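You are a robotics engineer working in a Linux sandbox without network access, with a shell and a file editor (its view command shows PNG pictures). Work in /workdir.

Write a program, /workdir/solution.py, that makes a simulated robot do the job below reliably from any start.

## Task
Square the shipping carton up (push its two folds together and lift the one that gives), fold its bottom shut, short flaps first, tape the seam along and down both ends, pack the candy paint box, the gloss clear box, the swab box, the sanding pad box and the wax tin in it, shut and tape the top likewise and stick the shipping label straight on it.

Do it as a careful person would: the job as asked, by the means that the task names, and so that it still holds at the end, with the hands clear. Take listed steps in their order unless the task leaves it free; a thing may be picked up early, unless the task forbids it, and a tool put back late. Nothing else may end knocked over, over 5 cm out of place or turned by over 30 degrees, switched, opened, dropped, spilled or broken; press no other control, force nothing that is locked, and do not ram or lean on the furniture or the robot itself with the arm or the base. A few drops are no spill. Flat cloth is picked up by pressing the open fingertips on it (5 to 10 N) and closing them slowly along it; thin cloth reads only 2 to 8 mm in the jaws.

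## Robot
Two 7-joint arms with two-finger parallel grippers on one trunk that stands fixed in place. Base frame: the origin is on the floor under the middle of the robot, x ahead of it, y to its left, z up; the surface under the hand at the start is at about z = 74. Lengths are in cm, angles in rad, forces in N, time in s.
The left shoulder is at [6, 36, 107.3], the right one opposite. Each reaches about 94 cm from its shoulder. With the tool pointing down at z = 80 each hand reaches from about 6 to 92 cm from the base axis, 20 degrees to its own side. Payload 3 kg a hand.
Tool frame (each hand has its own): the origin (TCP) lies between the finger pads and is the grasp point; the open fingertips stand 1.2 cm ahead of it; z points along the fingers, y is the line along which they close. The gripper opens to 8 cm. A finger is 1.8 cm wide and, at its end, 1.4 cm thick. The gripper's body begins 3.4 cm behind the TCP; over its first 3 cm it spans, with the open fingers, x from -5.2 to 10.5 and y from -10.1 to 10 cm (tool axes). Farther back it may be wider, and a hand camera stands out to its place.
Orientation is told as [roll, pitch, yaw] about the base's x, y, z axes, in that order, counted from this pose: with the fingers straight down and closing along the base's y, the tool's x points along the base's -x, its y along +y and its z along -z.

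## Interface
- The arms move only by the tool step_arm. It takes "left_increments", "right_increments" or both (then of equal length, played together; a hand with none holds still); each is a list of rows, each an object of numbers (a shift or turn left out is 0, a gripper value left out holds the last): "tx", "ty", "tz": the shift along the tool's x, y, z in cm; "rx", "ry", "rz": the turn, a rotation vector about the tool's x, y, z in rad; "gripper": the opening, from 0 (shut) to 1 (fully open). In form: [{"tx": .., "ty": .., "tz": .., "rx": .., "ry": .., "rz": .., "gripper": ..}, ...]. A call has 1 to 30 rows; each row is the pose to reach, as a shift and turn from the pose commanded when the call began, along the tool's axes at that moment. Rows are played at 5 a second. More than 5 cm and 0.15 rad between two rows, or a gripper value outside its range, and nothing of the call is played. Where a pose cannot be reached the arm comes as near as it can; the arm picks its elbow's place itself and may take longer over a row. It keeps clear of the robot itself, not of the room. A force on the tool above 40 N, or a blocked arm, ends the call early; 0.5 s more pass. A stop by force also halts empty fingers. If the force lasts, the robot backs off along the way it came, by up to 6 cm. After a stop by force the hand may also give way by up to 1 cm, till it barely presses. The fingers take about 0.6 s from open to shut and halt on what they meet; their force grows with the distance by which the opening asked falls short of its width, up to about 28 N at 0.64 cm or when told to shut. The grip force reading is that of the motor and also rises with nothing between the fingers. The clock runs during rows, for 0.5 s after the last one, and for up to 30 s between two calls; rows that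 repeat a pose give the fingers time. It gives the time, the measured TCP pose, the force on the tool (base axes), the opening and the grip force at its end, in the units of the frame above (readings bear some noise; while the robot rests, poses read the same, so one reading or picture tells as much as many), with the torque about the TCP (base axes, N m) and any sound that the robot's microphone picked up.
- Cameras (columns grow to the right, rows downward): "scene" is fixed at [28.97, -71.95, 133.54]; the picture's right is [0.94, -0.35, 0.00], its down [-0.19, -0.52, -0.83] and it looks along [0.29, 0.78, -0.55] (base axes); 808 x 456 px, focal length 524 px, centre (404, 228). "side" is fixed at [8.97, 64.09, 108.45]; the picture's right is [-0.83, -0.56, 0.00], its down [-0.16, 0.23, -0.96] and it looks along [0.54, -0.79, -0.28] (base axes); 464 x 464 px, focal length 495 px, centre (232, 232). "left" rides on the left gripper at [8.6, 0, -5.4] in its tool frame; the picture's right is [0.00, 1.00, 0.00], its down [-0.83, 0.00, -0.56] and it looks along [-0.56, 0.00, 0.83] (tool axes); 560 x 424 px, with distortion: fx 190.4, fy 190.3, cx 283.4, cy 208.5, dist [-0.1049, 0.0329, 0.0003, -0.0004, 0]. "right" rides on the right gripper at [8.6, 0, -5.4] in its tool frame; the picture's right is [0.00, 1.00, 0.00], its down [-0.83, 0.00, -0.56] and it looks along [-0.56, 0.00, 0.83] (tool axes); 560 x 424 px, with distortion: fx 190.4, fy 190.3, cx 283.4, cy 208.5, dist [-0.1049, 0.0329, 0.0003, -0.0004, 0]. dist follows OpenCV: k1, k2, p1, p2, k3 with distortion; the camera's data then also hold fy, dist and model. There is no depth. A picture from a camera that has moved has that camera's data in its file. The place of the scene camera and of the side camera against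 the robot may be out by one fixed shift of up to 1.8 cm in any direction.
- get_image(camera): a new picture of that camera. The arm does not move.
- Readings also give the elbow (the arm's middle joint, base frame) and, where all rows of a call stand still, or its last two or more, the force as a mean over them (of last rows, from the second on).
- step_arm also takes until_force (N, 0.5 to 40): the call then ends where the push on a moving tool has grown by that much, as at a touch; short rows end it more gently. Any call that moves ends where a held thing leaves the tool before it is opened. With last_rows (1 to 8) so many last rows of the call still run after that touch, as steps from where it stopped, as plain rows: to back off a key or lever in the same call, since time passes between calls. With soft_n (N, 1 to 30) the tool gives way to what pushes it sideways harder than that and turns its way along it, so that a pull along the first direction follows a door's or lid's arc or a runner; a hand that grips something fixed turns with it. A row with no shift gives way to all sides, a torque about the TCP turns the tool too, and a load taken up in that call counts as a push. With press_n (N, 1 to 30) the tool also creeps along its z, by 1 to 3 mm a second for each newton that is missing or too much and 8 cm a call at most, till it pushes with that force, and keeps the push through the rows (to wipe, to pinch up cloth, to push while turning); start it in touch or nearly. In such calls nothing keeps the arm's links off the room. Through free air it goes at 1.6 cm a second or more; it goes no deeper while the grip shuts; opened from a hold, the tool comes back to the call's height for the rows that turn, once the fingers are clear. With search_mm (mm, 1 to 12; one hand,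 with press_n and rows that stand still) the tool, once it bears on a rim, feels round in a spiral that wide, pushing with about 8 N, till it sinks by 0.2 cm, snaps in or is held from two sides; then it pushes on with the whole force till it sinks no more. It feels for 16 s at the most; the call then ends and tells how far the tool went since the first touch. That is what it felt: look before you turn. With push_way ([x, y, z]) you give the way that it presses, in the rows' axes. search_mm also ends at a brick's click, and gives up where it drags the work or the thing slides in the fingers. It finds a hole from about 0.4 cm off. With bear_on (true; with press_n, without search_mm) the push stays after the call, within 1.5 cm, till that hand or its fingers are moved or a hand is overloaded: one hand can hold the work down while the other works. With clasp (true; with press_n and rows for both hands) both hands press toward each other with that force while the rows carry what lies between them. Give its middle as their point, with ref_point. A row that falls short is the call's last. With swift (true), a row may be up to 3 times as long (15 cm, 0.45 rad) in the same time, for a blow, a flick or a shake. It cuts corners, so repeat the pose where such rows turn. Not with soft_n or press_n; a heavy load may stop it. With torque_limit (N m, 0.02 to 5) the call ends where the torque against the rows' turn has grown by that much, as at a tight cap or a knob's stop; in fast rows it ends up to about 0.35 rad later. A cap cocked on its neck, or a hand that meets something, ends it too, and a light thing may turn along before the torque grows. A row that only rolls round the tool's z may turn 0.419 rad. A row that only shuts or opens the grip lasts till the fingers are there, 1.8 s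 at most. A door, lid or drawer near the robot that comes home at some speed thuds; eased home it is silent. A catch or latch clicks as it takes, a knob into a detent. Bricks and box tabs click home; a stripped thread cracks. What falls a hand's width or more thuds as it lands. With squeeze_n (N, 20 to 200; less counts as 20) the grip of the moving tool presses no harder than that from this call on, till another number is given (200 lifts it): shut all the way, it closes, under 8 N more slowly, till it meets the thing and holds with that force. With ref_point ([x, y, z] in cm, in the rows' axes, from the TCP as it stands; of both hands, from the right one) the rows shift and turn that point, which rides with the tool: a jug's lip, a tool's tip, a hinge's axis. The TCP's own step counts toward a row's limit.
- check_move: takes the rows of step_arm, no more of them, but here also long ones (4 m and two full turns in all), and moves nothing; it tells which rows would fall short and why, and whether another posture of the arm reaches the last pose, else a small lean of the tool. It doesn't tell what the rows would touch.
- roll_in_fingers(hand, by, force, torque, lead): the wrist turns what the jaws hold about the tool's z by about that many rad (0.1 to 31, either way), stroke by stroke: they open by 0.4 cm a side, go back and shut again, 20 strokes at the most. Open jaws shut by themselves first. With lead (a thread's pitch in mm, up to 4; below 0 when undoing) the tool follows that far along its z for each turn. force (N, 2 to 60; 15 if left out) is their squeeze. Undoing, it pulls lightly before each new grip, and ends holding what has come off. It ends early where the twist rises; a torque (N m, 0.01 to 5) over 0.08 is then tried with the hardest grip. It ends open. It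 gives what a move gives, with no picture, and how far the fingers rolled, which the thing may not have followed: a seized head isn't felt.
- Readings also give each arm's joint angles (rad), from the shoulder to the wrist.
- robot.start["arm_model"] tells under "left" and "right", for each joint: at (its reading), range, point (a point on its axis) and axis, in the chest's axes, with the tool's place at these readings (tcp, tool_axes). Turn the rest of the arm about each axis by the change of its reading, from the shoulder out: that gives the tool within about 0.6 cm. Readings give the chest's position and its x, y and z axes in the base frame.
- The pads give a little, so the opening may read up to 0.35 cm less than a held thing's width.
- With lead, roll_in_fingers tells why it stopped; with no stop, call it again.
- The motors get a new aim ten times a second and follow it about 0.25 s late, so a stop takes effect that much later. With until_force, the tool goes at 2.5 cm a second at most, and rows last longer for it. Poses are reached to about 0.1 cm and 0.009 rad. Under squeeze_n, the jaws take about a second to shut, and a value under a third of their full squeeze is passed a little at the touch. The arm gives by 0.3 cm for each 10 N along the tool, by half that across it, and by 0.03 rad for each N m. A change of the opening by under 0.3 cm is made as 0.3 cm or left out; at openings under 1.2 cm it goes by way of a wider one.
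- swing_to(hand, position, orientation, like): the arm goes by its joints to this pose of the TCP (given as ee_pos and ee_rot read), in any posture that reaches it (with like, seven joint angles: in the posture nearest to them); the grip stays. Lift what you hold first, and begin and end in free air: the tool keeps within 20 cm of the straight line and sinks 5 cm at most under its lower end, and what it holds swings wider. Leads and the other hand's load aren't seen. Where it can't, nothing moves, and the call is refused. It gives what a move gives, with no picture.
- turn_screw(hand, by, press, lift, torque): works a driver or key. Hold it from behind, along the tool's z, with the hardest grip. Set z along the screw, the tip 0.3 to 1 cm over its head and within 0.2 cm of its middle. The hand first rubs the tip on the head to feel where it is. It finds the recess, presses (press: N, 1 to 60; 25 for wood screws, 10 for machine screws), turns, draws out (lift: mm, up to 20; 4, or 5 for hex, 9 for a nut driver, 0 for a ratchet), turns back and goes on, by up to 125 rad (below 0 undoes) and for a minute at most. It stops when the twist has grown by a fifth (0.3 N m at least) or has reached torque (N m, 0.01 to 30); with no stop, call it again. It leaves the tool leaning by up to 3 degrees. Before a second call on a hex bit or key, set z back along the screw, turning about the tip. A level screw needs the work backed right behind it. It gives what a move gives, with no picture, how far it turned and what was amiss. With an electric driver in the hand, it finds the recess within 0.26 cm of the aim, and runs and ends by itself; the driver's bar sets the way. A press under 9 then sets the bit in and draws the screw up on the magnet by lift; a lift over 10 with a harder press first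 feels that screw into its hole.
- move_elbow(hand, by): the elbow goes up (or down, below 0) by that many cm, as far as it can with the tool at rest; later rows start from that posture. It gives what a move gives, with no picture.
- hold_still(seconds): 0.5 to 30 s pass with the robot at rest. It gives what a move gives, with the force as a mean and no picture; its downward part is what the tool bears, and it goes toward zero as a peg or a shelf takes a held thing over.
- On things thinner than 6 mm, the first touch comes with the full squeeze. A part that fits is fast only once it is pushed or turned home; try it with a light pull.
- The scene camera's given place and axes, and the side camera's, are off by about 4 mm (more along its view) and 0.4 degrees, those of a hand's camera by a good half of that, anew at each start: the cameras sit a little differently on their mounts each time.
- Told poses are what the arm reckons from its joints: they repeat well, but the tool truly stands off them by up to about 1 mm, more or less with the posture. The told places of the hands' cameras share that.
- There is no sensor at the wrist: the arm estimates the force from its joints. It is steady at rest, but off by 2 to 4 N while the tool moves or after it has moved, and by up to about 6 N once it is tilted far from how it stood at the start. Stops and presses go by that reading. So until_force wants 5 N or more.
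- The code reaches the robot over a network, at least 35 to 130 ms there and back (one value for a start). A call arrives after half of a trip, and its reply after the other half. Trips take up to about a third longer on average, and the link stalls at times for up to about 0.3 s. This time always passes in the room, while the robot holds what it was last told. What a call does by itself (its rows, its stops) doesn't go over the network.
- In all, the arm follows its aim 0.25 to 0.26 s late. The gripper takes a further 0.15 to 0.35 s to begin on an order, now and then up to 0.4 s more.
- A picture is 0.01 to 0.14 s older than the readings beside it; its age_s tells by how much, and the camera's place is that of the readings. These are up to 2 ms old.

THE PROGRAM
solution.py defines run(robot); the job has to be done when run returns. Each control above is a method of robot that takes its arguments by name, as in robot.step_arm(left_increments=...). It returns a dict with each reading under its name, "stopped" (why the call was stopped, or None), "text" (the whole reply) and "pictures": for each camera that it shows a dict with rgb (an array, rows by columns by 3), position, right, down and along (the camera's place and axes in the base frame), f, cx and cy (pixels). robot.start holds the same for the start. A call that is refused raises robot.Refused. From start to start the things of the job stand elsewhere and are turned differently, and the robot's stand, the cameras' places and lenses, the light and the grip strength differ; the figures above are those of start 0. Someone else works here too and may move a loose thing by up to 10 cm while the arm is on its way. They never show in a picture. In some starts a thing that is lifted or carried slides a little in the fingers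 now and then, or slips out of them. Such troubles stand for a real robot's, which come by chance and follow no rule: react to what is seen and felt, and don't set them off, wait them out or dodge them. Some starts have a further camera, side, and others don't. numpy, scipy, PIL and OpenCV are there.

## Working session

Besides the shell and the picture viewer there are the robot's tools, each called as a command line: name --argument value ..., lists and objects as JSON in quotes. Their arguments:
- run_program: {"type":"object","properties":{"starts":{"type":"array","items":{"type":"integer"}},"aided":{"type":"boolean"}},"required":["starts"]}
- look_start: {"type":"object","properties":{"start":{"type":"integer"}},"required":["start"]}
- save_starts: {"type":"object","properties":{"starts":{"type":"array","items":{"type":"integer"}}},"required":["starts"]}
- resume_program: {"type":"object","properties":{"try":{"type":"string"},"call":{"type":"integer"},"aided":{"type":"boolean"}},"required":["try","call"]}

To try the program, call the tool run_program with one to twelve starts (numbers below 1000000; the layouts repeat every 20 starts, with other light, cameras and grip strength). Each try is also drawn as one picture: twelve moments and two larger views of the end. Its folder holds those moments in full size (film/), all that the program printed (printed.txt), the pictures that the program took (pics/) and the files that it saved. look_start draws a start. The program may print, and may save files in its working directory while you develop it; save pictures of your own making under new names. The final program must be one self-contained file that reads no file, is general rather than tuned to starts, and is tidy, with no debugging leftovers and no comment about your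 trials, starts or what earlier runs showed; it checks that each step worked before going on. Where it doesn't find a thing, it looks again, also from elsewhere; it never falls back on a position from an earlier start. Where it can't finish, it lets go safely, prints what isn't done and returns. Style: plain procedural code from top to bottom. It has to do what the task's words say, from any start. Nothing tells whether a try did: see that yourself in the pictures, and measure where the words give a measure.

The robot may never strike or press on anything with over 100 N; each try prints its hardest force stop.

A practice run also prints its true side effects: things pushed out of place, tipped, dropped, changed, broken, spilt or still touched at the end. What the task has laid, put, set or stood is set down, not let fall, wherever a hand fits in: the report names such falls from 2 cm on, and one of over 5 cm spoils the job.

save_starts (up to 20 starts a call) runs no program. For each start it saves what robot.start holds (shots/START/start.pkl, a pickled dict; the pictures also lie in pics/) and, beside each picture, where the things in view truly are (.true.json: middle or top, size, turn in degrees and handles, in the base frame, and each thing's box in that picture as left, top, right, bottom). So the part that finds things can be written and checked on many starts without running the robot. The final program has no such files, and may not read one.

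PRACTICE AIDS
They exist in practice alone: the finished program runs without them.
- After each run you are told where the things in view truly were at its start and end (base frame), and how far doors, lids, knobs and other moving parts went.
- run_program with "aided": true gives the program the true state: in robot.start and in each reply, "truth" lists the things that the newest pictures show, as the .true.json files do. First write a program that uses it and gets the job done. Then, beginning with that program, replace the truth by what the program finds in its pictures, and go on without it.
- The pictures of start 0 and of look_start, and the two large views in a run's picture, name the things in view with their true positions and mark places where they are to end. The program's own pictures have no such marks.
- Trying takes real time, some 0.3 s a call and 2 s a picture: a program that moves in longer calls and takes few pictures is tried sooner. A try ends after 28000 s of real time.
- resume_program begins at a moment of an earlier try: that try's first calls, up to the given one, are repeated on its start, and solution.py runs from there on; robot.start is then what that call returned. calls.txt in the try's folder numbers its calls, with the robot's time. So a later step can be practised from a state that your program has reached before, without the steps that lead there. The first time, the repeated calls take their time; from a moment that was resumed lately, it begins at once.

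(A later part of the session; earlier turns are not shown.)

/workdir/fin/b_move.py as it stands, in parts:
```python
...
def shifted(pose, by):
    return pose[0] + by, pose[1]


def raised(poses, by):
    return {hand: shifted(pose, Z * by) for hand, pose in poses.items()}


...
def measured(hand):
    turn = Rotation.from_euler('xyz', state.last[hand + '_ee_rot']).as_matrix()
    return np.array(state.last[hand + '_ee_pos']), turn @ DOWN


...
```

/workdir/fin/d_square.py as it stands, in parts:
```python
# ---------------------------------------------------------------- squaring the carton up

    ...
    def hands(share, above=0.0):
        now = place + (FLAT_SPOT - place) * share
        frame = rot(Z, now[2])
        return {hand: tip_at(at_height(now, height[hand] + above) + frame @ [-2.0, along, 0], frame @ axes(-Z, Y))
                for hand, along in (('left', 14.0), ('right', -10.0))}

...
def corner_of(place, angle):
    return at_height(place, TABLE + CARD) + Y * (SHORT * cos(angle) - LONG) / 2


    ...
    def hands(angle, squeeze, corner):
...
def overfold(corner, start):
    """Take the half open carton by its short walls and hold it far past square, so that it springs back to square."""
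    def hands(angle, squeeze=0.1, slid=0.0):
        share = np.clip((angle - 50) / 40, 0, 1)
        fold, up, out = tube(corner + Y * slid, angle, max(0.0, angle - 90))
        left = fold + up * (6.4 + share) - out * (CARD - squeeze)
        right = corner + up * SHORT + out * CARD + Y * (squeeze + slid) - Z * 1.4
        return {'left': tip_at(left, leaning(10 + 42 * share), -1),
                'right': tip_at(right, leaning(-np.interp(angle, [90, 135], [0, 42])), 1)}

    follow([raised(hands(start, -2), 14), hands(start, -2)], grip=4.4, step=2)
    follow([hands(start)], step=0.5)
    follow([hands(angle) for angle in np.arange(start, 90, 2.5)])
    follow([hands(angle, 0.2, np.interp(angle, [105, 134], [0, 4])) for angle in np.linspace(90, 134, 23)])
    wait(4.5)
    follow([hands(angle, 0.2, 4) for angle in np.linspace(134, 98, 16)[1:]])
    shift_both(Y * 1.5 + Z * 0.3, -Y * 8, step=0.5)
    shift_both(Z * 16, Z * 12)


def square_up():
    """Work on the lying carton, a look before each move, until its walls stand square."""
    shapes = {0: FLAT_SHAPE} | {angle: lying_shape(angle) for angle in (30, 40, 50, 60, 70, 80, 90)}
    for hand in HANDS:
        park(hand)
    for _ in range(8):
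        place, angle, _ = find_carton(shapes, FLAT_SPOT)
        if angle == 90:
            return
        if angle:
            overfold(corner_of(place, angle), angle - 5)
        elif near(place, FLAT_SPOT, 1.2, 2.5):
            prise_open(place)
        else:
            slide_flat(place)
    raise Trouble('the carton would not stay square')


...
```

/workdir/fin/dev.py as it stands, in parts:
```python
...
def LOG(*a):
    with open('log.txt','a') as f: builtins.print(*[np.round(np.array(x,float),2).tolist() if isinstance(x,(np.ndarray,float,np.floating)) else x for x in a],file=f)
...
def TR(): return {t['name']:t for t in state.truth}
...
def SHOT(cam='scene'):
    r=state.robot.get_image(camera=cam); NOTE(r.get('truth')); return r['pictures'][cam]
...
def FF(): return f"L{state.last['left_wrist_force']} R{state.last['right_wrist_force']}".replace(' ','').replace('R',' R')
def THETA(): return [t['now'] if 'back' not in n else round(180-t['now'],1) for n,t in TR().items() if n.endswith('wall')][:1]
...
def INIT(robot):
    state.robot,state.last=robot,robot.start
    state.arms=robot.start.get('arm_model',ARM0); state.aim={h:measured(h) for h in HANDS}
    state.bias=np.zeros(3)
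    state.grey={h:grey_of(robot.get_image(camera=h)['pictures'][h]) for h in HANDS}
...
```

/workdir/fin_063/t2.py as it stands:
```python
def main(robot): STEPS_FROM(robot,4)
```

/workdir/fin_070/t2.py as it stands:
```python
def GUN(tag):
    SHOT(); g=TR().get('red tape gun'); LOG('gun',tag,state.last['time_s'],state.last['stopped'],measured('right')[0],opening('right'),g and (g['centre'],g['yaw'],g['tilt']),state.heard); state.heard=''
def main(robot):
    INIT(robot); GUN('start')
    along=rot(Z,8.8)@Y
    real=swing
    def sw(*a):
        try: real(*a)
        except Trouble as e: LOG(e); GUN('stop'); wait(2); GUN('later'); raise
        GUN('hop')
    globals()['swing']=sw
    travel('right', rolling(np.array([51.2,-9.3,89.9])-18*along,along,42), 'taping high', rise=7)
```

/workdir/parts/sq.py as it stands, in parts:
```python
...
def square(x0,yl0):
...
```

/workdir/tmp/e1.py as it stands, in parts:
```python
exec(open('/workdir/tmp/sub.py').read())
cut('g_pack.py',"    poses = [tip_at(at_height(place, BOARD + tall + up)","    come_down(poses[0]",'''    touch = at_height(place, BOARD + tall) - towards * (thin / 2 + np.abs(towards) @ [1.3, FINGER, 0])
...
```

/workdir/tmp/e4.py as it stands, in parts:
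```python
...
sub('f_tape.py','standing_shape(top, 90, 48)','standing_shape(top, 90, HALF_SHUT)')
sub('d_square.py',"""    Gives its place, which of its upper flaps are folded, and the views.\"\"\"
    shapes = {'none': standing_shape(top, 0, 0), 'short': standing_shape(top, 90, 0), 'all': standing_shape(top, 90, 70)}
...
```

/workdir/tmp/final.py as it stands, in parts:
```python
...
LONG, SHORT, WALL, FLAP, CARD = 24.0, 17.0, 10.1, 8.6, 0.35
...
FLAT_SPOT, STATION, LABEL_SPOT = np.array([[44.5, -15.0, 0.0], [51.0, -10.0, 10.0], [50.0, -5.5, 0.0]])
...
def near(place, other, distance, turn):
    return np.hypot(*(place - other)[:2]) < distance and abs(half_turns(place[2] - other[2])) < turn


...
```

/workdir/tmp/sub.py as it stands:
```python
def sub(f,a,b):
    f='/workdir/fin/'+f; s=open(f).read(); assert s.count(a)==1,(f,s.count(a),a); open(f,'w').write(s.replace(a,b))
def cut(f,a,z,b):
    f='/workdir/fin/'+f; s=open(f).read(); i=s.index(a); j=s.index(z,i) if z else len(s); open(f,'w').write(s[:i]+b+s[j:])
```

View /workdir/runs/091_start30/film.png

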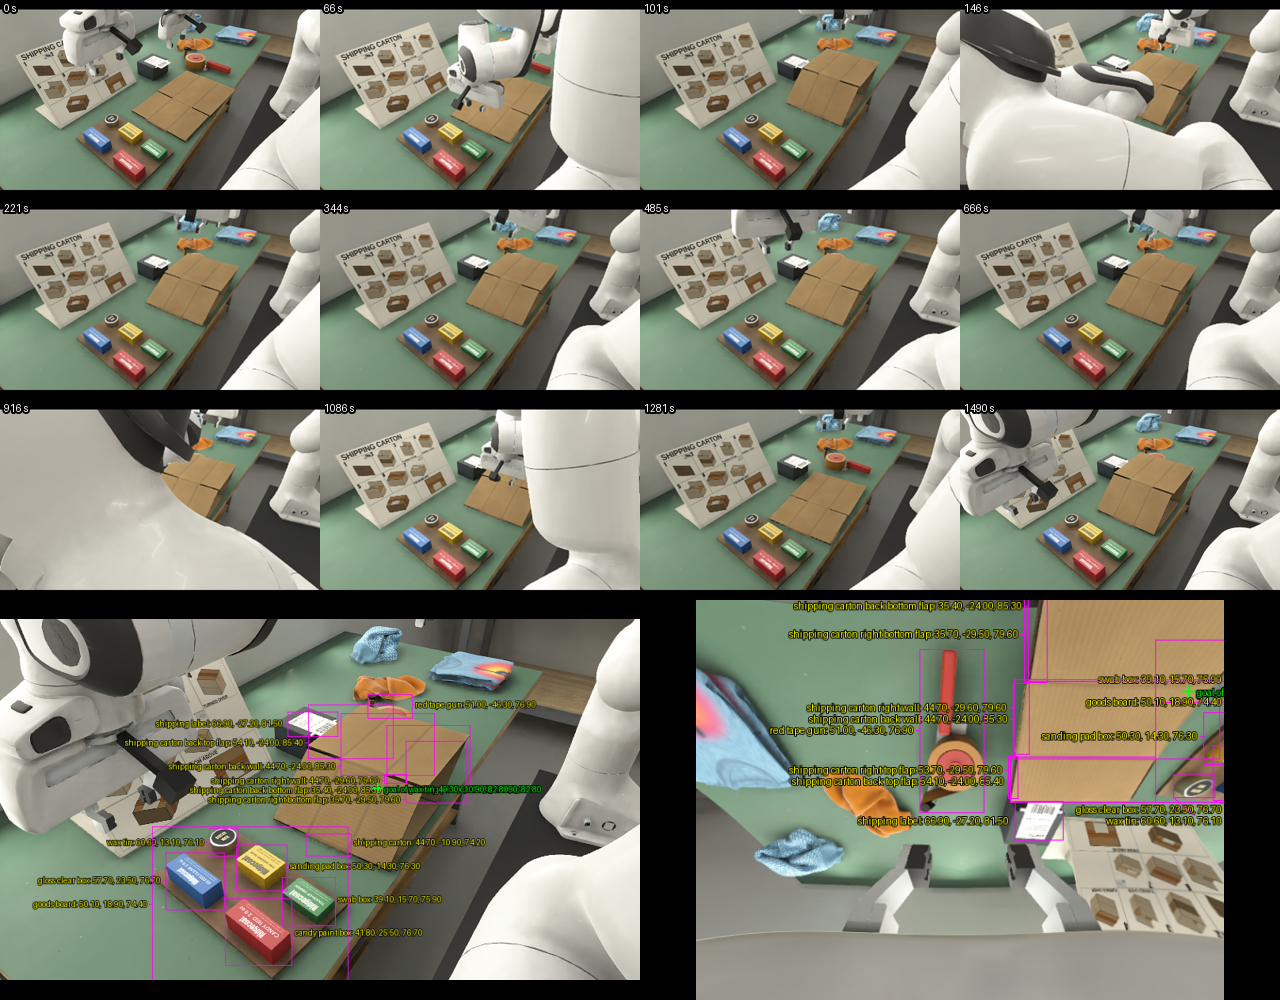

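```bash
cd /workdir && for d in runs/0{7,8,9}*; do if [ -f $d/log.txt ]; then l=$(grep -A1 "^pinch" $d/log.txt | head -2 | tr '\n' ' ' | cut -c1-175); [ -n "$l" ] && echo "$(basename $d) $l" | sed 's/the carton//; s/ q .* err/ err/; s/bB=.*//'; fi; done; ls -d runs/*start10 runs/*start30; cat calls.sh; ./calls.sh 091_start30 60 150 | cut -c1-150 | head -60
```

```text
070_start0 pinch 27.2 1.04 L[0.1,24.4,7.6] R[0.2,-28.0,-0.9]  v6  90 [45.0,-17.0,-0.5] err [0.2,-0.0,-0.3] [89.9] 
070_start1 pinch 28.55 1.15 L[-1.2,28.8,8.0] R[-1.3,-29.1,-0.5]  v6  90 [44.5,-17.8,-0.6] err [-0.2,-0.0,-0.6] [89.4] 
070_start2 pinch 26.4 1.06 L[-0.4,24.6,6.1] R[0.1,-26.0,-0.9]  v6  90 [44.6,-18.5,-0.4] err [-0.1,-0.6,-0.4] [90.1] 
070_start4 pinch 27.8 1.04 L[0.7,25.1,7.2] R[-1.6,-28.8,2.7]  v6  90 [44.6,-17.9,-0.3] err [-0.1,-0.1,-0.3] [90.3] 
070_start5 pinch 28.25 0.95 L[-1.7,29.3,3.1] R[1.1,-28.4,2.1]  v6  90 [45.2,-17.8,-0.3] err [0.3,-0.2,-0.3] [90.4] 
070_start6 pinch 27.9 0.99 L[-1.9,27.4,7.9] R[0.2,-28.2,0.3]  v6  90 [44.8,-17.7,-0.7] err [0.0,-0.6,-0.4] [90.2] 
074_start1 pinch 26.25 1.04 L[-2.0,25.0,6.6] R[0.3,-27.9,-0.4]  v6  90 [44.7,-17.2,-0.6] err [-0.2,-0.1,-0.3] [89.8] 
074_start10 pinch 26.75 0.98 L[-1.0,25.9,6.2] R[-0.9,-26.4,-1.3]  v6  90 [44.8,-17.5,-0.4] err [-0.1,-0.2,-0.4] [90.0] 
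074_start3 pinch 28.75 1.2 L[-1.0,27.5,4.4] R[-0.8,-29.3,0.4]  v6  90 [44.7,-17.4,-0.3] err [-0.1,0.1,-0.1] [89.9] 
074_start7 pinch 27.1 0.98 L[0.1,25.8,5.6] R[0.3,-28.0,0.0]  v6  90 [45.2,-17.6,0.7] err [0.4,-0.0,0.9] [90.1] 
074_start8 pinch 27.35 1.09 L[0.2,27.1,6.8] R[-0.2,-29.6,-2.4]  v8  90 [44.3,-17.7,-0.5] err [-0.2,-0.3,-0.3] [90.0] 
074_start9 pinch 26.45 1.04 L[-1.0,26.2,5.0] R[-1.1,-25.3,-0.2]  v6  90 [44.6,-16.7,-0.9] err [0.3,0.1,-0.6] [90.2] 
075_start11 pinch 28.3 1.09 L[-0.2,26.8,7.1] R[1.0,-29.0,0.6]  v6  90 [44.5,-17.9,-0.4] err [-0.2,-0.2,-0.4] [90.1] 
075_start12 pinch 26.8 1.02 L[-3.8,25.7,5.0] R[0.2,-30.5,-0.2]  v6  90 [45.1,-17.8,-0.5] err [0.1,-0.2,-0.5] [90.4] 
075_start13 pinch 28.0 0.93 L[-1.5,28.0,6.9] R[0.4,-27.5,-1.0]  v6  90 [45.2,-18.0,-0.2] err [-0.1,-0.2,-0.2] [90.5] 
075_start14 pinch 26.1 1.05 L[-2.1,26.5,5.3] R[0.5,-25.8,3.0]  v6  90 [45.4,-17.1,-1.1] err [0.3,-0.1,-0.8] [90.1] 
075_start15 pinch 28.05 1.14 L[-4.1,27.3,7.7] R[1.7,-29.4,1.1]  v6  90 [45.0,-17.0,-0.4] err [-0.2,-0.2,-0.2] [90.1] 
075_start16 pinch 26.4 0.91 L[-0.4,25.9,4.0] R[-1.8,-29.2,-3.1]  v6  90 [45.3,-18.2,-0.2] err [-0.1,-0.2,-0.2] [90.3] 
075_start6 pinch 27.0 1.1 L[-1.7,28.0,8.4] R[-0.4,-26.6,0.9]  v6  90 [44.8,-17.9,-1.0] err [0.0,-0.6,-1.0] [90.2] 
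075_start7 pinch 27.2 1.06 L[-0.9,28.2,7.8] R[-0.1,-27.8,0.0]  v8  90 [44.8,-17.2,0.2] err [0.2,-0.1,0.2] [90.0] 
077_start11 pinch 26.5 1.13 L[-0.6,26.4,5.8] R[0.6,-26.0,-0.3] !! stopped in row 11 (right hand): the force on the tool passed its limit at 40 N (the readings are from after the stop); th
077_start13 pinch 27.7 1.02 L[-2.9,27.0,6.3] R[1.8,-28.8,-0.7]  v6  90 [45.1,-17.8,-0.1] err [-0.1,-0.1,-0.1] [90.4] 
077_start17 pinch 27.15 1.0 L[-0.6,28.2,6.6] R[-1.7,-26.4,-1.7]  v6  90 [44.8,-17.9,-0.3] err [-0.1,-0.2,-0.3] [90.2] 
077_start18 pinch 27.35 1.06 L[1.1,27.1,2.1] R[-0.8,-27.7,-0.6] !! stopped in row 16 (left hand): the force on the tool passed its limit at 40 N (the readings are from after the stop); th
077_start19 pinch 27.0 1.13 L[-0.2,26.0,5.6] R[0.7,-27.4,-0.6]  v6  90 [44.9,-16.9,-0.5] err [0.3,-0.1,-0.3] [89.8] 
079_start11 pinch 26.3 0.92 L[-2.0,26.3,6.1] R[1.3,-26.8,-0.7] pr [10.2] [-1, 21, 4] [2, -21, 0] 
079_start18 pinch 27.9 1.2 L[0.4,28.5,3.4] R[-0.2,-26.5,-0.3] pr [10.0] [0, 20, 1] [1, -22, 1] 
084_start11 pinch 28.15 1.01 L[-2.2,27.2,6.3] R[0.3,-28.6,0.3]  v6  40 [44.3,-23.7,-0.2] err [-0.2,1.4,-0.2] [39.3] 
084_start13 pinch 28.45 1.07 L[-1.8,25.4,6.1] R[1.7,-29.1,0.5]  v6  40 [44.7,-23.7,-0.4] err [-0.2,1.4,-0.4] [39.4] 
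084_start19 pinch 26.1 0.99 L[-2.7,25.2,5.6] R[0.0,-26.0,0.1]  v6  40 [44.9,-23.5,-1.3] err [0.0,1.7,-1.3] [39.3] 
085_start13 pinch 26.5 0.92 L[-1.5,26.4,5.0] R[1.1,-25.1,-1.3]  v6  40 [45.0,-23.7,-0.4] err [-0.2,1.4,-0.4] [39.7] 
085_start24 pinch 27.85 1.16 L[-1.4,27.1,7.2] R[0.1,-28.1,-0.9]  v6  40 [44.8,-23.5,-0.4] q .24 .33 .43 .31 .25 .30 .28 .22  [39.2] 
085_start33 pinch 29.25 1.16 L[-1.3,30.1,6.6] R[1.0,-30.2,0.8]  v6  40 [44.9,-23.6,-0.4] err [-0.0,1.5,-0.4] [39.0] 
086_start13 pinch 27.95 1.07 L[-4.2,26.9,7.2] R[0.7,-28.0,-1.2]  v6  40 [44.9,-23.6,-0.5] err [-0.2,1.4,-0.5] [39.2] 
086_start24 pinch 27.45 1.03 L[-0.3,28.2,7.7] R[-0.1,-27.7,-0.3]  v6  40 [44.9,-23.7,-0.5] q .25 .33 .43 .31 .25 .31 .28 .23  [39.1] 
087_start13 pinch 28.9 1.04 L[-1.1,30.2,6.4] R[1.2,-27.1,0.9]  v6  40 [44.9,-23.7,-0.2] err [-0.2,1.4,-0.2] [39.5] 
088_start20 pinch 26.45 1.16 L[-2.3,27.4,5.5] R[-1.5,-26.1,1.8]  v6  40 [44.8,-23.3,-0.3] err [-0.1,1.4,-0.3] [38.8] 
088_start21 pinch 28.35 1.12 L[0.6,28.7,6.8] R[1.1,-29.9,2.1]  v6  40 [44.5,-23.8,-0.5] err [0.1,1.2,-0.5] [38.9] 
088_start22 pinch 27.85 1.0 L[-1.2,27.3,6.4] R[3.0,-28.5,1.0]  v6  40 [44.4,-23.9,-0.5] err [0.0,1.4,-0.5] [39.4] 
088_start23 pinch 26.4 1.06 L[2.0,25.2,3.1] R[1.7,-27.7,1.6]  v6  40 [44.6,-23.8,0.2] err [0.5,1.4,0.2] [39.0] 
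088_start25 pinch 28.05 1.09 L[3.0,29.8,4.5] R[-0.4,-26.5,0.1]  v6  40 [44.8,-23.7,-0.3] err [0.3,1.2,-0.3] [39.7] 
088_start26 pinch 27.65 1.03 L[-3.1,26.9,7.7] R[0.1,-29.0,-1.0]  v6  40 [44.7,-23.9,-0.8] err [-0.2,1.3,-0.8] [39.3] 
088_start27 pinch 28.7 1.05 L[-1.1,28.3,4.1] R[-0.6,-28.3,0.4]  v6  40 [44.8,-24.0,-0.2] q .25 .34 .43 .33 .25 .30 .25 .22  [39.3] 
088_start28 pinch 26.15 1.06 L[0.5,28.3,6.6] R[-0.8,-28.3,-0.1]  v6  40 [44.5,-23.6,-0.1] err [-0.0,1.5,-0.1] [39.1] 
090_start23 pinch 26.7 1.02 L[-0.8,26.8,7.5] R[-0.2,-26.1,1.4]  v6  40 [44.8,-23.9,0.2] q .24 .27 .34 .28 .23 .26 .25 .22  [39.5] 
090_start28 pinch 26.55 1.04 L[-0.1,26.5,6.8] R[-1.7,-28.8,0.5]  v6  40 [44.2,-23.6,0.0] err [-0.1,1.6,0.0] [39.2] 
091_start23 pinch 26.3 0.82 L[-1.0,24.3,6.2] R[-0.5,-26.2,0.5]  v6  40 [44.7,-23.9,-0.2] err [0.5,1.4,-0.2] [39.9] 
091_start29 pinch 27.4 0.97 L[-1.3,28.8,5.0] R[-0.8,-26.4,1.9]  v6  40 [44.7,-23.6,-0.1] err [0.2,1.4,-0.1] [39.5] 
091_start30 pinch 27.05 1.16 L[-0.8,28.9,7.0] R[0.4,-26.0,-0.4]  v6  40 [44.3,-24.4,-0.5] err [-0.2,0.7,-0.5] [39.0] 
091_start31 pinch 27.45 0.93 L[-1.8,27.0,6.1] R[0.5,-24.6,1.8]  v6  40 [44.5,-23.2,-0.4] err [-0.2,2.0,-0.4] [39.7] 
091_start32 pinch 26.7 1.07 L[-1.7,26.5,7.0] R[0.0,-28.6,-1.1]  v6  40 [44.8,-23.3,0.3] q .27 .31 .45 .30 .25 .28 .29 .26  [39.0] 
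091_start34 pinch 28.25 0.96 L[1.9,26.4,4.0] R[-1.5,-28.2,0.0]  v6  40 [44.8,-23.6,-0.5] q .26 .34 .47 .36 .26 .30 .26 .22  [39.7] 
runs/074_start10
runs/091_start30
#!/bin/bash
awk -v a=$2 -v b=$3 '$2>=a && $2<=b {k=($4=="step_arm"?"S":$4=="swing_to"?"W":$4=="get_image"?"I":"H"); if(n++%8==0) printf "\n#%s@%s:",$1,$2; printf " %s%.1f",k,$2-p} {p=$2} END{print ""}' /workdir/runs/$1/calls.txt

#25@66.0: S17.7 S5.3 S1.2 S0.8 S0.8 S0.8 S0.9 S0.8
#33@77.3: S0.7 S2.2 S4.8 S3.0 H3.6 S3.4 S1.8 S1.6
#41@99.4: W1.7 I0.1 W1.7 W1.8 W1.7 I0.1 S17.4 S1.6
#49@128.8: S5.0 S5.2 H5.1 S3.6 S3.8 S1.4 W1.0 W1.0
```

```bash
cd /workdir && sed -n 36,58p runs/091_start30/calls.txt | cut -c1-120; cat fin/t2.py; cat mk2.sh; ls runs/091_start30/film | head -20
```

```text
36 87.3 s step_arm
37 90.9 s hold_still
38 94.3 s step_arm
39 96.1 s step_arm
40 97.7 s step_arm
41 99.4 s swing_to
42 99.5 s get_image
43 101.2 s swing_to
44 103.0 s swing_to
45 104.7 s swing_to
46 104.8 s get_image
47 122.2 s step_arm
48 123.8 s step_arm
49 128.8 s step_arm
50 134.0 s step_arm
51 139.1 s hold_still
52 142.7 s step_arm
53 146.5 s step_arm
54 147.9 s step_arm
55 148.9 s swing_to
56 149.9 s swing_to
57 151.2 s swing_to
58 152.8 s swing_to
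def probe(tag,middle,frame):
    reach_for_clasp(middle+Z*3,frame)
    follow([clasp_poses(middle+Z*5,frame,14.5)],grip=2.4)
    for h in ('right','left'):
        ok=shift(h,-Z*10,step=0.4,until_force=6,may_stop=True)
        LOG(tag,h,ok,'margin',clasp_poses(middle,frame,14.5)[h][0][2]-measured(h)[0][2],measured(h)[0],FF(),state.last[h+'_ft_torque'],QQ(h))
    for cam in ('scene','side','right'):
        try: cv2.imwrite(f'{tag}_{cam}.png',SHOT(cam)['rgb'][:,:,::-1])
        except Exception: pass
    shift_both(Z*15,Z*15)
    for h in HANDS: park(h)
def main(robot):
    INIT(robot)
    for h in HANDS: park(h)
    probe('first',*holding_carton(np.array([51.8,-9.5,11.2]),TOP_INVERTED))
    probe('first2',*holding_carton(np.array([52.8,-11,13]),TOP_INVERTED))
    probe('second',np.array([44.85+3.05,-11,TABLE+CARD+SHORT/2+6.4]),ROLLED)
    STEPS_FROM(robot,0,5)
#!/bin/bash
# dev build: fin parts + dev helpers + test main
cd /workdir; cat fin/[a-y]_*.py parts/am.py fin/dev.py $(for f in "$@"; do echo fin/$f.py; done) > solution.py; python3 -m py_compile solution.py
00_0s.png
01_66s.png
02_101s.png
03_146s.png
04_221s.png
05_344s.png
06_485s.png
07_666s.png
08_916s.png
09_1086s.png
10_1281s.png
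11_1490s.png
```

```bash
cd /workdir && cat > fin/t2.py <<'E'
FOLLOW=follow
shots=[]
def TRACE(n):
    global follow
    def traced(waypoints,**k):
        ok=True
        for i in range(0,len(waypoints),n):
            try: ok=FOLLOW(waypoints[i:i+n],**k)
            finally:
                p=SHOT('scene'); shots.append(p['rgb']); cv2.imwrite(f's{len(shots):02d}.png',p['rgb'][:,:,::-1])
                T=TR(); c=T.get('shipping carton')
                LOG(len(shots),THETA(),c and c['centre'],c and c['tilt'],measured('left')[0],measured('right')[0],FF())
        return ok
    follow=traced
def main(robot):
    INIT(robot)
    TRACE(3)
    overfold(corner_of(np.array([44.3,-24.4,-0.5]),40),35)
E
./mk2.sh t2
```

```text
(no output)
```

resume_program --try "091_start30" --call 46 --aided true

```text
start 30: the program ran to its end; ended at 150 s after 53 calls; force stops 0; side effects: none; picture: runs/092_start30/film.png
truly, at the start (base frame, cm): shipping carton middle [44.8, -7.5, 74.2], turned -96.0 degrees; candy paint box middle [41.8, 25.5, 76.7], turned -7.0 degrees; shipping carton inside top [40.4, -7.1, 82.8], turned -96.0 degrees; gloss clear box middle [57.7, 23.5, 76.7], turned -7.0 degrees; swab box middle [39.1, 15.7, 75.9], turned -7.0 degrees; sanding pad box middle [50.3, 14.3, 76.3], turned -7.0 degrees; wax tin middle [60.6, 13.1, 76.1], turned -97.0 degrees; shipping label middle [66.9, -27.2, 81.5], turned -95.0 degrees; shipping carton front top flap middle [54.1, -8.5, 74.2], turned to 0.0 degrees (shut 90.0, open 0.0); shipping carton back top flap middle [52.4, -25.4, 75.2], turned to 0.0 degrees (shut 90.0, open 0.0); shipping carton back wall middle [43.1, -24.4, 75.2], turned to 178.0 degrees (shut 90.0, open 0.0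); shipping carton left top flap middle [54.1, -4.9, 74.9], turned to 0.0 degrees (shut 90.0, open 0.0); shipping carton left wall middle [45.2, -4.0, 74.9], turned to 2.0 degrees (shut 90.0, open 0.0); shipping carton front bottom flap middle [35.5, -6.5, 74.2], turned to 0.0 degrees (shut 90.0, open 0.0); shipping carton back bottom flap middle [33.7, -23.4, 75.2], turned to 0.0 degrees (shut 90.0, open 0.0); shipping carton left bottom flap middle [36.2, -3.1, 74.9], turned to 0.0 degrees (shut 90.0, open 0.0)
truly, at the end (base frame, cm): shipping carton middle [44.5, -16.7, 74.2], turned -90.0 degrees; candy paint box middle [41.8, 25.5, 76.7], turned -7.0 degrees; shipping carton inside top [40.0, -16.6, 82.8], turned -90.0 degrees; gloss clear box middle [57.7, 23.5, 76.7], turned -7.0 degrees; swab box middle [39.1, 15.7, 75.9], turned -7.0 degrees; sanding pad box middle [50.3, 14.3, 76.3], turned -7.0 degrees; wax tin middle [60.6, 13.1, 76.1], turned -97.0 degrees; shipping label middle [66.9, -27.2, 81.5], turned -95.0 degrees; shipping carton back wall middle [44.5, -31.6, 82.6], turned to 151.8 degrees (shut 90.0, open 0.0); shipping carton back bottom flap middle [35.1, -31.6, 82.6], turned to 0.0 degrees (shut 90.0, open 0.0); shipping carton back top flap middle [53.8, -31.6, 82.6], turned to 0.0 degrees (shut 90.0, open 0.0); shipping carton right wall middle [44.5, -36.2, 78.2], turned to 28.2 degrees (shut 90.0, open 0.0); shipping carton right bottom flap middle [35.5, -36.2, 78.2], turned to -0.0 degrees (shut 90.0, open 0.0); shipping carton left wall middle [44.5, -12.1, 78.6], turned to 28.2 degrees (shut 90.0, open 0.0); shipping carton left bottom flap middle [35.5, -12.0, 78.6], turned to 0.0 degrees (shut 90.0, open 0.0); shipping carton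 left top flap middle [53.5, -12.1, 78.6], turned to 0.0 degrees (shut 90.0, open 0.0)
truly, parts that move: shipping carton front top flap turns from 90 (shut) to 0 (open) degrees: 0 at the start, 0 to 0.6 on the way, 0.6 at the end; shipping carton back top flap turns from 90 (shut) to 0 (open) degrees: 0 at the start, 0 to 0 on the way, 0 at the end; shipping carton back wall turns from 90 (shut) to 0 (open) degrees: 178 at the start, 79.8 to 178 on the way, 151.8 at the end; shipping carton left top flap turns from 90 (shut) to 0 (open) degrees: 0 at the start, 0 to 0 on the way, 0 at the end; shipping carton left wall turns from 90 (shut) to 0 (open) degrees: 2 at the start, 2 to 100.2 on the way, 28.2 at the end; shipping carton front bottom flap turns from 90 (shut) to 0 (open) degrees: 0 at the start, 0 to 0.1 on the way, 0.1 at the end; shipping carton back bottom flap turns from 90 (shut) to 0 (open) degrees: 0 at the start, 0 to 0 on the way, 0 at the end; shipping carton left bottom flap turns from 90 (shut) to 0 (open) degrees: 0 at the start, 0 to 0 on the way, 0 at the end
```

```bash
cd /workdir && cat runs/092_start30/log.txt | cut -c1-170; cat mont.py | head -20
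```

```text
1 [39.0] [44.5, -16.6, 74.2] 0 [44.27, -8.63, 81.03] [44.1, -46.87, 83.6] L[0.8,-0.2,-0.3] R[-0.5,0.5,0.2]
2 [28.2] [44.5, -16.7, 74.2] 0 [44.27, -9.86, 79.24] [44.18, -44.86, 83.61] L[-1.0,1.7,1.1] R[-1.7,0.1,2.0]
3 [28.2] [44.5, -16.7, 74.2] 0 [44.23, -9.44, 79.69] [44.12, -44.0, 84.79] L[0.7,-0.2,-1.3] R[-1.4,-0.7,0.1]
4 [28.2] [44.5, -16.7, 74.2] 0 [44.27, -8.87, 80.32] [44.16, -42.51, 86.42] L[0.2,-0.6,-1.8] R[0.1,0.6,0.1]
5 [28.2] [44.5, -16.7, 74.2] 0 [44.22, -8.22, 80.81] [44.16, -40.79, 87.86] L[-0.8,-0.6,-0.6] R[-3.5,0.0,-1.1]
6 [28.2] [44.5, -16.7, 74.2] 0 [44.21, -7.43, 81.22] [44.22, -38.9, 89.15] L[0.3,-0.2,-2.1] R[-1.0,-0.8,1.4]
7 [28.2] [44.5, -16.7, 74.2] 0 [44.29, -6.53, 81.54] [44.13, -36.85, 89.96] L[0.6,-0.6,-1.4] R[0.2,-0.4,1.2]
8 [28.2] [44.5, -16.7, 74.2] 0 [44.26, -5.72, 81.7] [44.18, -34.79, 90.68] L[-0.3,-0.2,-0.9] R[0.1,-0.6,-1.1]
9 [28.2] [44.5, -16.7, 74.2] 0 [44.3, -4.73, 81.84] [44.21, -32.57, 91.1] L[-0.1,-2.0,-1.4] R[-0.6,-1.1,0.8]
10 [28.2] [44.5, -16.7, 74.2] 0 [44.26, -4.47, 81.82] [44.22, -31.84, 91.09] L[0.4,-0.9,-1.0] R[0.0,0.4,1.0]
11 [28.2] [44.5, -16.7, 74.2] 0 [44.2, -4.28, 83.48] [44.26, -31.03, 91.12] L[0.9,-1.3,-2.4] R[-0.7,0.9,2.1]
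12 [28.2] [44.5, -16.7, 74.2] 0 [44.2, -4.54, 85.96] [44.21, -31.17, 91.04] L[0.0,0.1,-2.9] R[1.4,2.5,-0.2]
13 [28.2] [44.5, -16.7, 74.2] 0 [44.27, -4.96, 88.4] [44.21, -31.16, 90.92] L[1.1,-0.9,-2.3] R[0.7,-1.0,-0.4]
14 [28.2] [44.5, -16.7, 74.2] 0 [44.27, -5.01, 90.75] [44.24, -30.3, 90.8] L[0.5,-1.5,-2.7] R[-0.1,0.9,0.6]
15 [28.2] [44.5, -16.7, 74.2] 0 [44.23, -5.18, 93.11] [44.21, -29.6, 90.62] L[-0.2,-0.8,-1.2] R[0.4,-0.3,0.8]
16 [28.2] [44.5, -16.7, 74.2] 0 [44.25, -5.7, 95.27] [44.27, -28.86, 90.58] L[1.9,-0.5,-1.9] R[-0.9,1.0,2.1]
17 [28.2] [44.5, -16.7, 74.2] 0 [44.32, -6.35, 97.22] [44.21, -28.08, 90.33] L[0.0,-1.4,-2.1] R[-0.5,-1.5,1.4]
18 [28.2] [44.5, -16.7, 74.2] 0 [44.33, -6.98, 98.47] [44.29, -27.5, 90.32] L[1.1,-0.2,-2.1] R[-0.1,-2.4,1.5]
19 [28.2] [44.5, -16.7, 74.2] 0 [44.28, -4.95, 96.18] [44.24, -27.48, 90.45] L[0.0,-2.2,0.1] R[-1.8,-0.4,2.3]
20 [28.2] [44.5, -16.7, 74.2] 0 [44.27, -3.36, 93.68] [44.18, -27.46, 90.64] L[0.1,-0.7,0.5] R[0.8,-0.1,0.7]
21 [28.2] [44.5, -16.7, 74.2] 0 [44.21, -2.02, 90.93] [44.22, -27.31, 90.77] L[-0.1,-1.9,0.7] R[-1.0,-0.7,1.0]
22 [28.2] [44.5, -16.7, 74.2] 0 [44.22, -1.06, 88.13] [44.23, -27.26, 90.93] L[0.5,-2.5,0.5] R[0.3,0.7,-1.5]
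23 [28.2] [44.5, -16.7, 74.2] 0 [44.18, -0.45, 85.11] [44.17, -27.13, 91.06] L[0.4,-1.0,0.0] R[-0.6,0.5,0.6]
24 [28.2] [44.5, -16.7, 74.2] 0 [44.3, 1.07, 85.46] [44.21, -35.15, 91.04] L[0.4,-1.8,-0.3] R[-0.6,2.8,0.5]
25 [28.2] [44.5, -16.7, 74.2] 0 [44.26, 1.05, 101.41] [44.27, -35.12, 103.04] L[0.6,-0.8,-1.8] R[1.2,2.4,-0.4]
## end 150.1
import sys, numpy as np
from PIL import Image, ImageDraw
def mont(files, cols, out, scale=1.0, labels=None):
    ims=[Image.open(f).convert('RGB') if isinstance(f,str) else Image.fromarray(f) for f in files]
    ims=[i.resize((int(i.width*scale),int(i.height*scale)),Image.LANCZOS) for i in ims]
    w=max(i.width for i in ims); h=max(i.height for i in ims)
    rows=(len(ims)+cols-1)//cols
    M=Image.new('RGB',(w*cols,h*rows))
    for k,i in enumerate(ims):
        M.paste(i,((k%cols)*w,(k//cols)*h))
        l=labels[k] if labels else (files[k][-28:] if isinstance(files[k],str) else str(k))
        ImageDraw.Draw(M).text(((k%cols)*w+3,(k//cols)*h+3),str(l),fill=(255,0,0))
    M.save(out)
if __name__=='__main__':
    mont(sys.argv[4:],int(sys.argv[2]),sys.argv[1],float(sys.argv[3]))
```

```bash
cd /workdir && python3 - <<'E'
exec(open('/workdir/tmp/sub.py').read())
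sub('d_square.py','''        right = corner + up * SHORT + out * CARD + Y * (squeeze + slid) - Z * 1.4
''','''        right = corner + up * SHORT + out * CARD + Y * (squeeze + slid) - Z * (2.4 - share)
''')
sub('d_square.py','''    follow([raised(hands(start, -2), 14), hands(start, -2)], grip=4.4, step=2)
    follow([hands(start)], step=0.5)
''','''    wide = hands(start) | {'right': shifted(hands(start)['right'], -Y * 4)}
    follow([raised(wide, 14), wide], grip=4.4, step=2)
    follow([hands(start)], step=0.4)
''')
sub('d_square.py','''    """Take the half open carton by its short walls and hold it far past square, so that it springs back to square."""''',
'''    """Push the half open carton against the left hand, till its corner is at a point.
    Then hold it by its short walls far past square, so that it springs back to square."""''')
sub('d_square.py','''        if angle:
            overfold(corner_of(place, angle), angle - 5)
        elif near(place, FLAT_SPOT, 1.2, 2.5):''','''        if angle > 30:
            overfold(corner_of(place, angle) + Y * 1.5, angle)
        elif angle == 0 and near(place, FLAT_SPOT, 1.2, 2.5):''')
E
cat > fin/t2.py <<'E'
FOLLOW=follow
shots=[]
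def TRACE(n):
    global follow
    def traced(waypoints,**k):
        ok=True
        for i in range(0,len(waypoints),n):
            try: ok=FOLLOW(waypoints[i:i+n],**k)
            finally:
                p=SHOT('scene'); shots.append(p['rgb']); cv2.imwrite(f's{len(shots):02d}.png',p['rgb'][:,:,::-1])
                T=TR(); c=T.get('shipping carton')
                LOG(len(shots),THETA(),c and c['centre'][1:],measured('left')[0][1:],measured('right')[0][1:],FF())
        return ok
    follow=traced
def main(robot):
    INIT(robot)
    TRACE(4)
    overfold(corner_of(np.array([44.3,-24.4,-0.5]),40)+Y*1.5,40)
E
./mk2.sh t2
```

```text
(no output)
```

resume_program --try "091_start30" --call 46 --aided true

```text
start 30: the program ran to its end; ended at 126 s after 22 calls; force stops 1, the hardest at 40 N; side effects: pk carton left is still touched; pk carton right is still touched; picture: runs/093_start30/film.png
truly, at the start (base frame, cm): shipping carton middle [44.8, -7.5, 74.2], turned -96.0 degrees; candy paint box middle [41.8, 25.5, 76.7], turned -7.0 degrees; shipping carton inside top [40.4, -7.1, 82.8], turned -96.0 degrees; gloss clear box middle [57.7, 23.5, 76.7], turned -7.0 degrees; swab box middle [39.1, 15.7, 75.9], turned -7.0 degrees; sanding pad box middle [50.3, 14.3, 76.3], turned -7.0 degrees; wax tin middle [60.6, 13.1, 76.1], turned -97.0 degrees; shipping label middle [66.9, -27.2, 81.5], turned -95.0 degrees; shipping carton front top flap middle [54.1, -8.5, 74.2], turned to 0.0 degrees (shut 90.0, open 0.0); shipping carton back top flap middle [52.4, -25.4, 75.2], turned to 0.0 degrees (shut 90.0, open 0.0); shipping carton back wall middle [43.1, -24.4, 75.2], turned to 178.0 degrees (shut 90.0, open 0.0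); shipping carton left top flap middle [54.1, -4.9, 74.9], turned to 0.0 degrees (shut 90.0, open 0.0); shipping carton left wall middle [45.2, -4.0, 74.9], turned to 2.0 degrees (shut 90.0, open 0.0); shipping carton front bottom flap middle [35.5, -6.5, 74.2], turned to 0.0 degrees (shut 90.0, open 0.0); shipping carton back bottom flap middle [33.7, -23.4, 75.2], turned to 0.0 degrees (shut 90.0, open 0.0); shipping carton left bottom flap middle [36.2, -3.1, 74.9], turned to 0.0 degrees (shut 90.0, open 0.0)
truly, at the end (base frame, cm): shipping carton middle [44.6, -13.2, 75.7], turned -90.0 degrees; candy paint box middle [41.8, 25.5, 76.7], turned -7.0 degrees; shipping carton inside top [40.1, -12.2, 84.3], turned -90.0 degrees; gloss clear box middle [57.7, 23.5, 76.7], turned -7.0 degrees; swab box middle [39.1, 15.7, 75.9], turned -7.0 degrees; sanding pad box middle [50.3, 14.3, 76.3], turned -7.0 degrees; wax tin middle [60.6, 13.1, 76.1], turned -97.0 degrees; shipping label middle [66.9, -27.2, 81.5], turned -95.0 degrees; shipping carton left wall middle [44.5, -3.1, 82.7], turned to 69.0 degrees (shut 90.0, open 0.0); shipping carton right bottom flap middle [35.7, -27.4, 85.5], turned to -0.0 degrees (shut 90.0, open 0.0); shipping carton left bottom flap middle [35.5, -3.2, 82.7], turned to 0.0 degrees (shut 90.0, open 0.0); shipping carton left top flap middle [53.5, -3.1, 82.7], turned to 0.0 degrees (shut 90.0, open 0.0); shipping carton back wall middle [44.6, -17.2, 92.5], turned to 111.0 degrees (shut 90.0, open 0.0); shipping carton back bottom flap middle [35.2, -17.3, 92.5], turned to 0.0 degrees (shut 90.0, open 0.0); shipping carton back top flap middle [54.0, -17.2, 92.5], turned to 0.0 degrees (shut 90.0, open 0.0); shipping carton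 front bottom flap middle [35.2, -13.3, 75.7], turned to 0.1 degrees (shut 90.0, open 0.0)
truly, parts that move: shipping carton front top flap turns from 90 (shut) to 0 (open) degrees: 0 at the start, 0 to 0.6 on the way, 0.6 at the end; shipping carton back top flap turns from 90 (shut) to 0 (open) degrees: 0 at the start, 0 to 0 on the way, 0 at the end; shipping carton back wall turns from 90 (shut) to 0 (open) degrees: 178 at the start, 90.2 to 178 on the way, 111 at the end; shipping carton left top flap turns from 90 (shut) to 0 (open) degrees: 0 at the start, 0 to 0 on the way, 0 at the end; shipping carton left wall turns from 90 (shut) to 0 (open) degrees: 2 at the start, 2 to 89.8 on the way, 69 at the end; shipping carton front bottom flap turns from 90 (shut) to 0 (open) degrees: 0 at the start, 0 to 0.1 on the way, 0.1 at the end; shipping carton back bottom flap turns from 90 (shut) to 0 (open) degrees: 0 at the start, 0 to 0 on the way, 0 at the end; shipping carton left bottom flap turns from 90 (shut) to 0 (open) degrees: 0 at the start, 0 to 0 on the way, 0 at the end
```

```bash
cd /workdir && cat runs/093_start30/log.txt | cut -c1-170
```

```text
1 [39.0] [-16.6, 74.2] [-8.05, 79.74] [-46.48, 83.85] L[1.2,0.1,-0.2] R[-0.1,0.7,-0.4]
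2 [39.2] [-16.3, 74.2] [-7.97, 79.76] [-42.64, 83.87] L[0.5,2.0,-0.2] R[0.3,-5.3,2.8]
3 [46.6] [-16.2, 74.2] [-7.33, 80.38] [-41.07, 85.51] L[0.3,2.6,0.2] R[0.6,-4.0,1.6]
4 [57.5] [-16.4, 74.2] [-6.43, 80.98] [-38.78, 87.54] L[-0.1,2.7,-0.4] R[-3.2,-2.7,0.7]
5 [68.2] [-16.6, 74.2] [-5.36, 81.43] [-36.08, 89.12] L[0.7,0.4,-0.3] R[0.7,0.0,-0.3]
6 [77.8] [-16.6, 74.3] [-4.22, 81.78] [-33.3, 90.38] L[0.0,-0.5,-1.0] R[1.0,-1.5,-0.1]
7 [87.3] [-16.6, 74.4] [-2.95, 81.9] [-30.37, 91.03] L[-0.1,-1.0,-1.8] R[0.3,-1.7,0.0]
8 [89.7] [-17.1, 74.8] [-2.74, 84.34] [-29.75, 91.03] L[0.4,3.9,-2.3] R[-1.1,-4.8,1.1]
9 [89.8] [-17.7, 75.1] [-2.94, 87.57] [-30.15, 90.98] L[0.1,11.7,-3.5] R[-0.3,-13.2,3.1]
!! stopped in row 3 (left hand): the force on the tool passed its limit at 40 N (the readings are from after the stop); the commanded pose is now the measured one []
10 [69.0] [-13.2, 75.7] [-3.02, 88.92] [-29.87, 90.97] L[-0.6,0.7,-1.6] R[1.1,-0.2,-0.5]
EXC follow:raise Trouble('a move ended early: ' + (stop or 'o < traced:try: ok=FOLLOW(waypoints[i:i+n],**k) < overfold:follow([hands(angle, 0.2, np.interp(angle, [105, 1 
    125.6 left [44.39, -3.02, 88.92] [-0.63, 0.95, 1.18, 2.52, -0.23, -0.13, -1.12] w4.39 right [44.34, -29.87, 90.97] [-0.27, -0.18, 0.39, 2.74, 0.61, 0.62, 1.17] w4.43 
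 134], [0, 4])) for angle in np.linspace(90, 134, 23)])
    ~~~~~~^^^^^^^^^^^^^^^^^^^^^^^^^^^^^^^^^^^^^^^^^^^^^^^^^^^^^^^^^^^^^^^^^^^^^^^^^^^^^^^^^^^^^^^^^^^^^^^^^
  File "solution.py", line 1636, in traced
    try: ok=FOLLOW(waypoints[i:i+n],**k)
            ~~~~~~^^^^^^^^^^^^^^^^^^^^^^
  File "solution.py", line 187, in follow
    raise Trouble('a move ended early: ' + (stop or 'out of reach'))
<run_path>.Trouble: a move ended early: stopped in row 3 (left hand): the force on the tool passed its limit at 40 N (the readings are from after the stop); the commanded

## end 125.6
```

```bash
cd /workdir && sed -n 40,50p runs/091_start31/calls.txt | cut -c1-120; python3 mont.py tmp/o.png 2 0.8 runs/093_start30/s0{7,8,9}.png runs/093_start30/s10.png; sed -i 's/np.array(\[44.3,-24.4,-0.5\])/np.array([44.5,-23.2,-0.4])/' fin/t2.py; ./mk2.sh t2
```

```text
40 98.3 s swing_to
41 98.4 s get_image
42 100.2 s swing_to
43 101.9 s swing_to
44 103.6 s swing_to
45 103.7 s get_image
46 121.3 s step_arm
47 122.9 s step_arm
48 127.9 s step_arm
49 133.1 s step_arm
50 138.1 s hold_still
```

View /workdir/tmp/o.png

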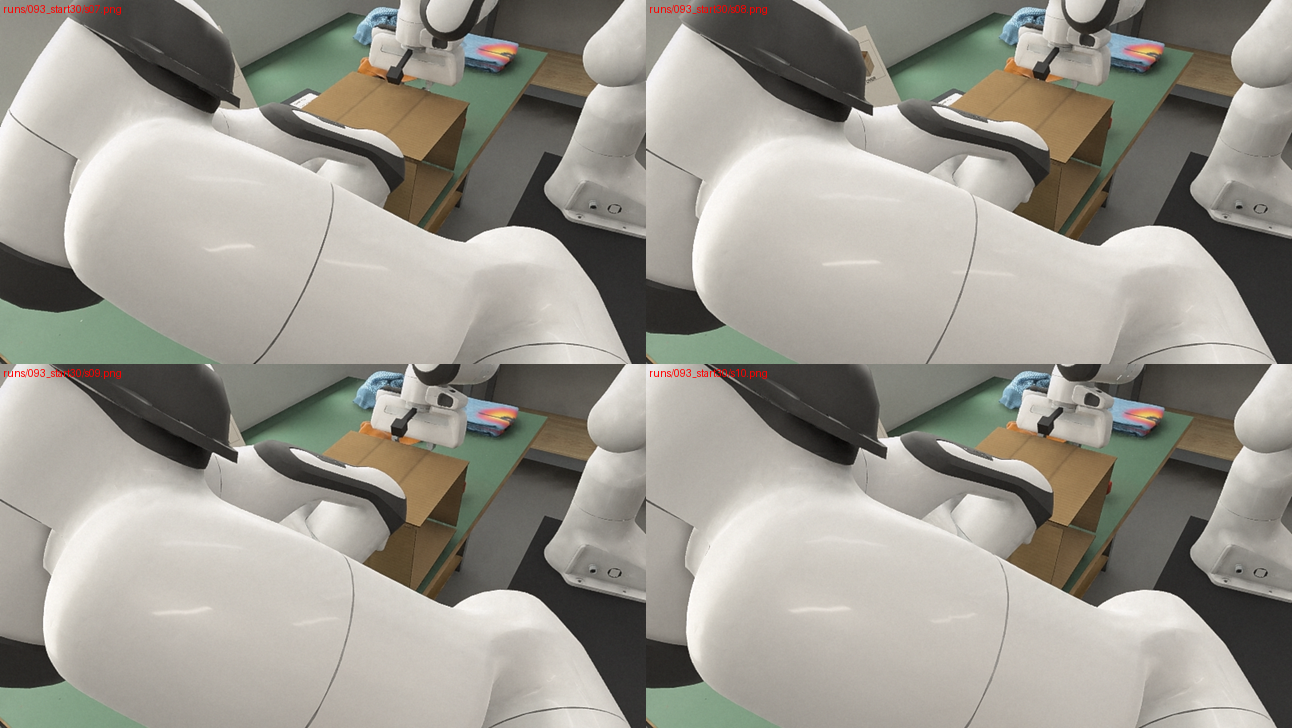

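resume_program --try "091_start31" --call 45 --aided true

```text
start 31: the program ran to its end; ended at 145 s after 41 calls; force stops 0; side effects: none; picture: runs/094_start31/film.png
truly, at the start (base frame, cm): shipping carton middle [45.3, -7.9, 74.2], turned -100.0 degrees; candy paint box middle [39.6, 23.3, 76.7], turned 8.0 degrees; shipping carton inside top [40.9, -7.1, 82.8], turned -100.0 degrees; gloss clear box middle [55.4, 25.5, 76.7], turned 8.0 degrees; swab box middle [39.5, 13.2, 75.9], turned 8.0 degrees; sanding pad box middle [50.7, 14.8, 76.3], turned 8.0 degrees; wax tin middle [61.0, 16.3, 76.1], turned -82.0 degrees; shipping label middle [68.3, -27.9, 81.5], turned -104.0 degrees; goods board middle [49.2, 19.1, 74.4], turned -82.0 degrees; shipping carton front top flap middle [54.5, -9.6, 74.2], turned to 0.0 degrees (shut 90.0, open 0.0); shipping carton left top flap middle [54.8, -6.1, 74.9], turned to 0.0 degrees (shut 90.0, open 0.0); shipping carton back top flap middle [51.5, -26.3, 75.2], turned to 0.0 degrees (shut 90.0, open 0.0); shipping carton left wall middle [45.9, -4.4, 74.9], turned to 2.0 degrees (shut 90.0, open 0.0); shipping carton back wall middle [42.2, -24.6, 75.2], turned to 178.0 degrees (shut 90.0, open 0.0); label feeder middle [70.9, -28.5, 77.7], turned -104.0 degrees; shipping carton left bottom flap middle [37.1, -2.8, 74.9], turned to 0.0 degrees (shut 90.0, open 0.0)
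truly, at the end (base frame, cm): shipping carton middle [44.6, -15.9, 74.2], turned -90.0 degrees; candy paint box middle [39.6, 23.3, 76.7], turned 8.0 degrees; shipping carton inside top [40.1, -15.9, 82.8], turned -90.0 degrees; gloss clear box middle [55.4, 25.5, 76.7], turned 8.0 degrees; swab box middle [39.5, 13.2, 75.9], turned 8.0 degrees; sanding pad box middle [50.7, 14.8, 76.3], turned 8.0 degrees; wax tin middle [61.0, 16.3, 76.1], turned -82.0 degrees; shipping label middle [68.3, -27.9, 81.5], turned -104.0 degrees; shipping carton left wall middle [44.6, -3.4, 82.9], turned to 91.9 degrees (shut 90.0, open 0.0); shipping carton back wall middle [44.6, -15.3, 91.5], turned to 88.1 degrees (shut 90.0, open 0.0); shipping carton right wall middle [44.6, -27.8, 82.9], turned to 91.9 degrees (shut 90.0, open 0.0); shipping carton left bottom flap middle [35.6, -3.4, 82.9], turned to 0.2 degrees (shut 90.0, open 0.0); shipping carton left top flap middle [53.6, -3.4, 82.9], turned to 0.0 degrees (shut 90.0, open 0.0); shipping carton right bottom flap middle [35.6, -27.8, 82.9], turned to 0.0 degrees (shut 90.0, open 0.0); shipping carton back bottom flap middle [35.2, -15.3, 91.5], turned to 0.0 degrees (shut 90.0, open 0.0); shipping carton right top flap middle [53.6, -27.8, 82.9], turned to -0.0 degrees (shut 90.0, open 0.0)
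truly, parts that move: shipping carton front top flap turns from 90 (shut) to 0 (open) degrees: 0 at the start, 0 to 0.3 on the way, 0.3 at the end; shipping carton left top flap turns from 90 (shut) to 0 (open) degrees: 0 at the start, 0 to 0 on the way, 0 at the end; shipping carton back top flap turns from 90 (shut) to 0 (open) degrees: 0 at the start, 0 to 0 on the way, 0 at the end; shipping carton left wall turns from 90 (shut) to 0 (open) degrees: 2 at the start, 2 to 135 on the way, 91.9 at the end; shipping carton back wall turns from 90 (shut) to 0 (open) degrees: 178 at the start, 45 to 178 on the way, 88.1 at the end; shipping carton left bottom flap turns from 90 (shut) to 0 (open) degrees: 0 at the start, 0 to 0.2 on the way, 0.2 at the end; shipping carton front bottom flap turns from 90 (shut) to 0 (open) degrees: 0 at the start, 0 to 0.1 on the way, 0.1 at the end; shipping carton right bottom flap turns from 90 (shut) to 0 (open) degrees: -0 at the start, -0 to -0 on the way, 0 at the end
```

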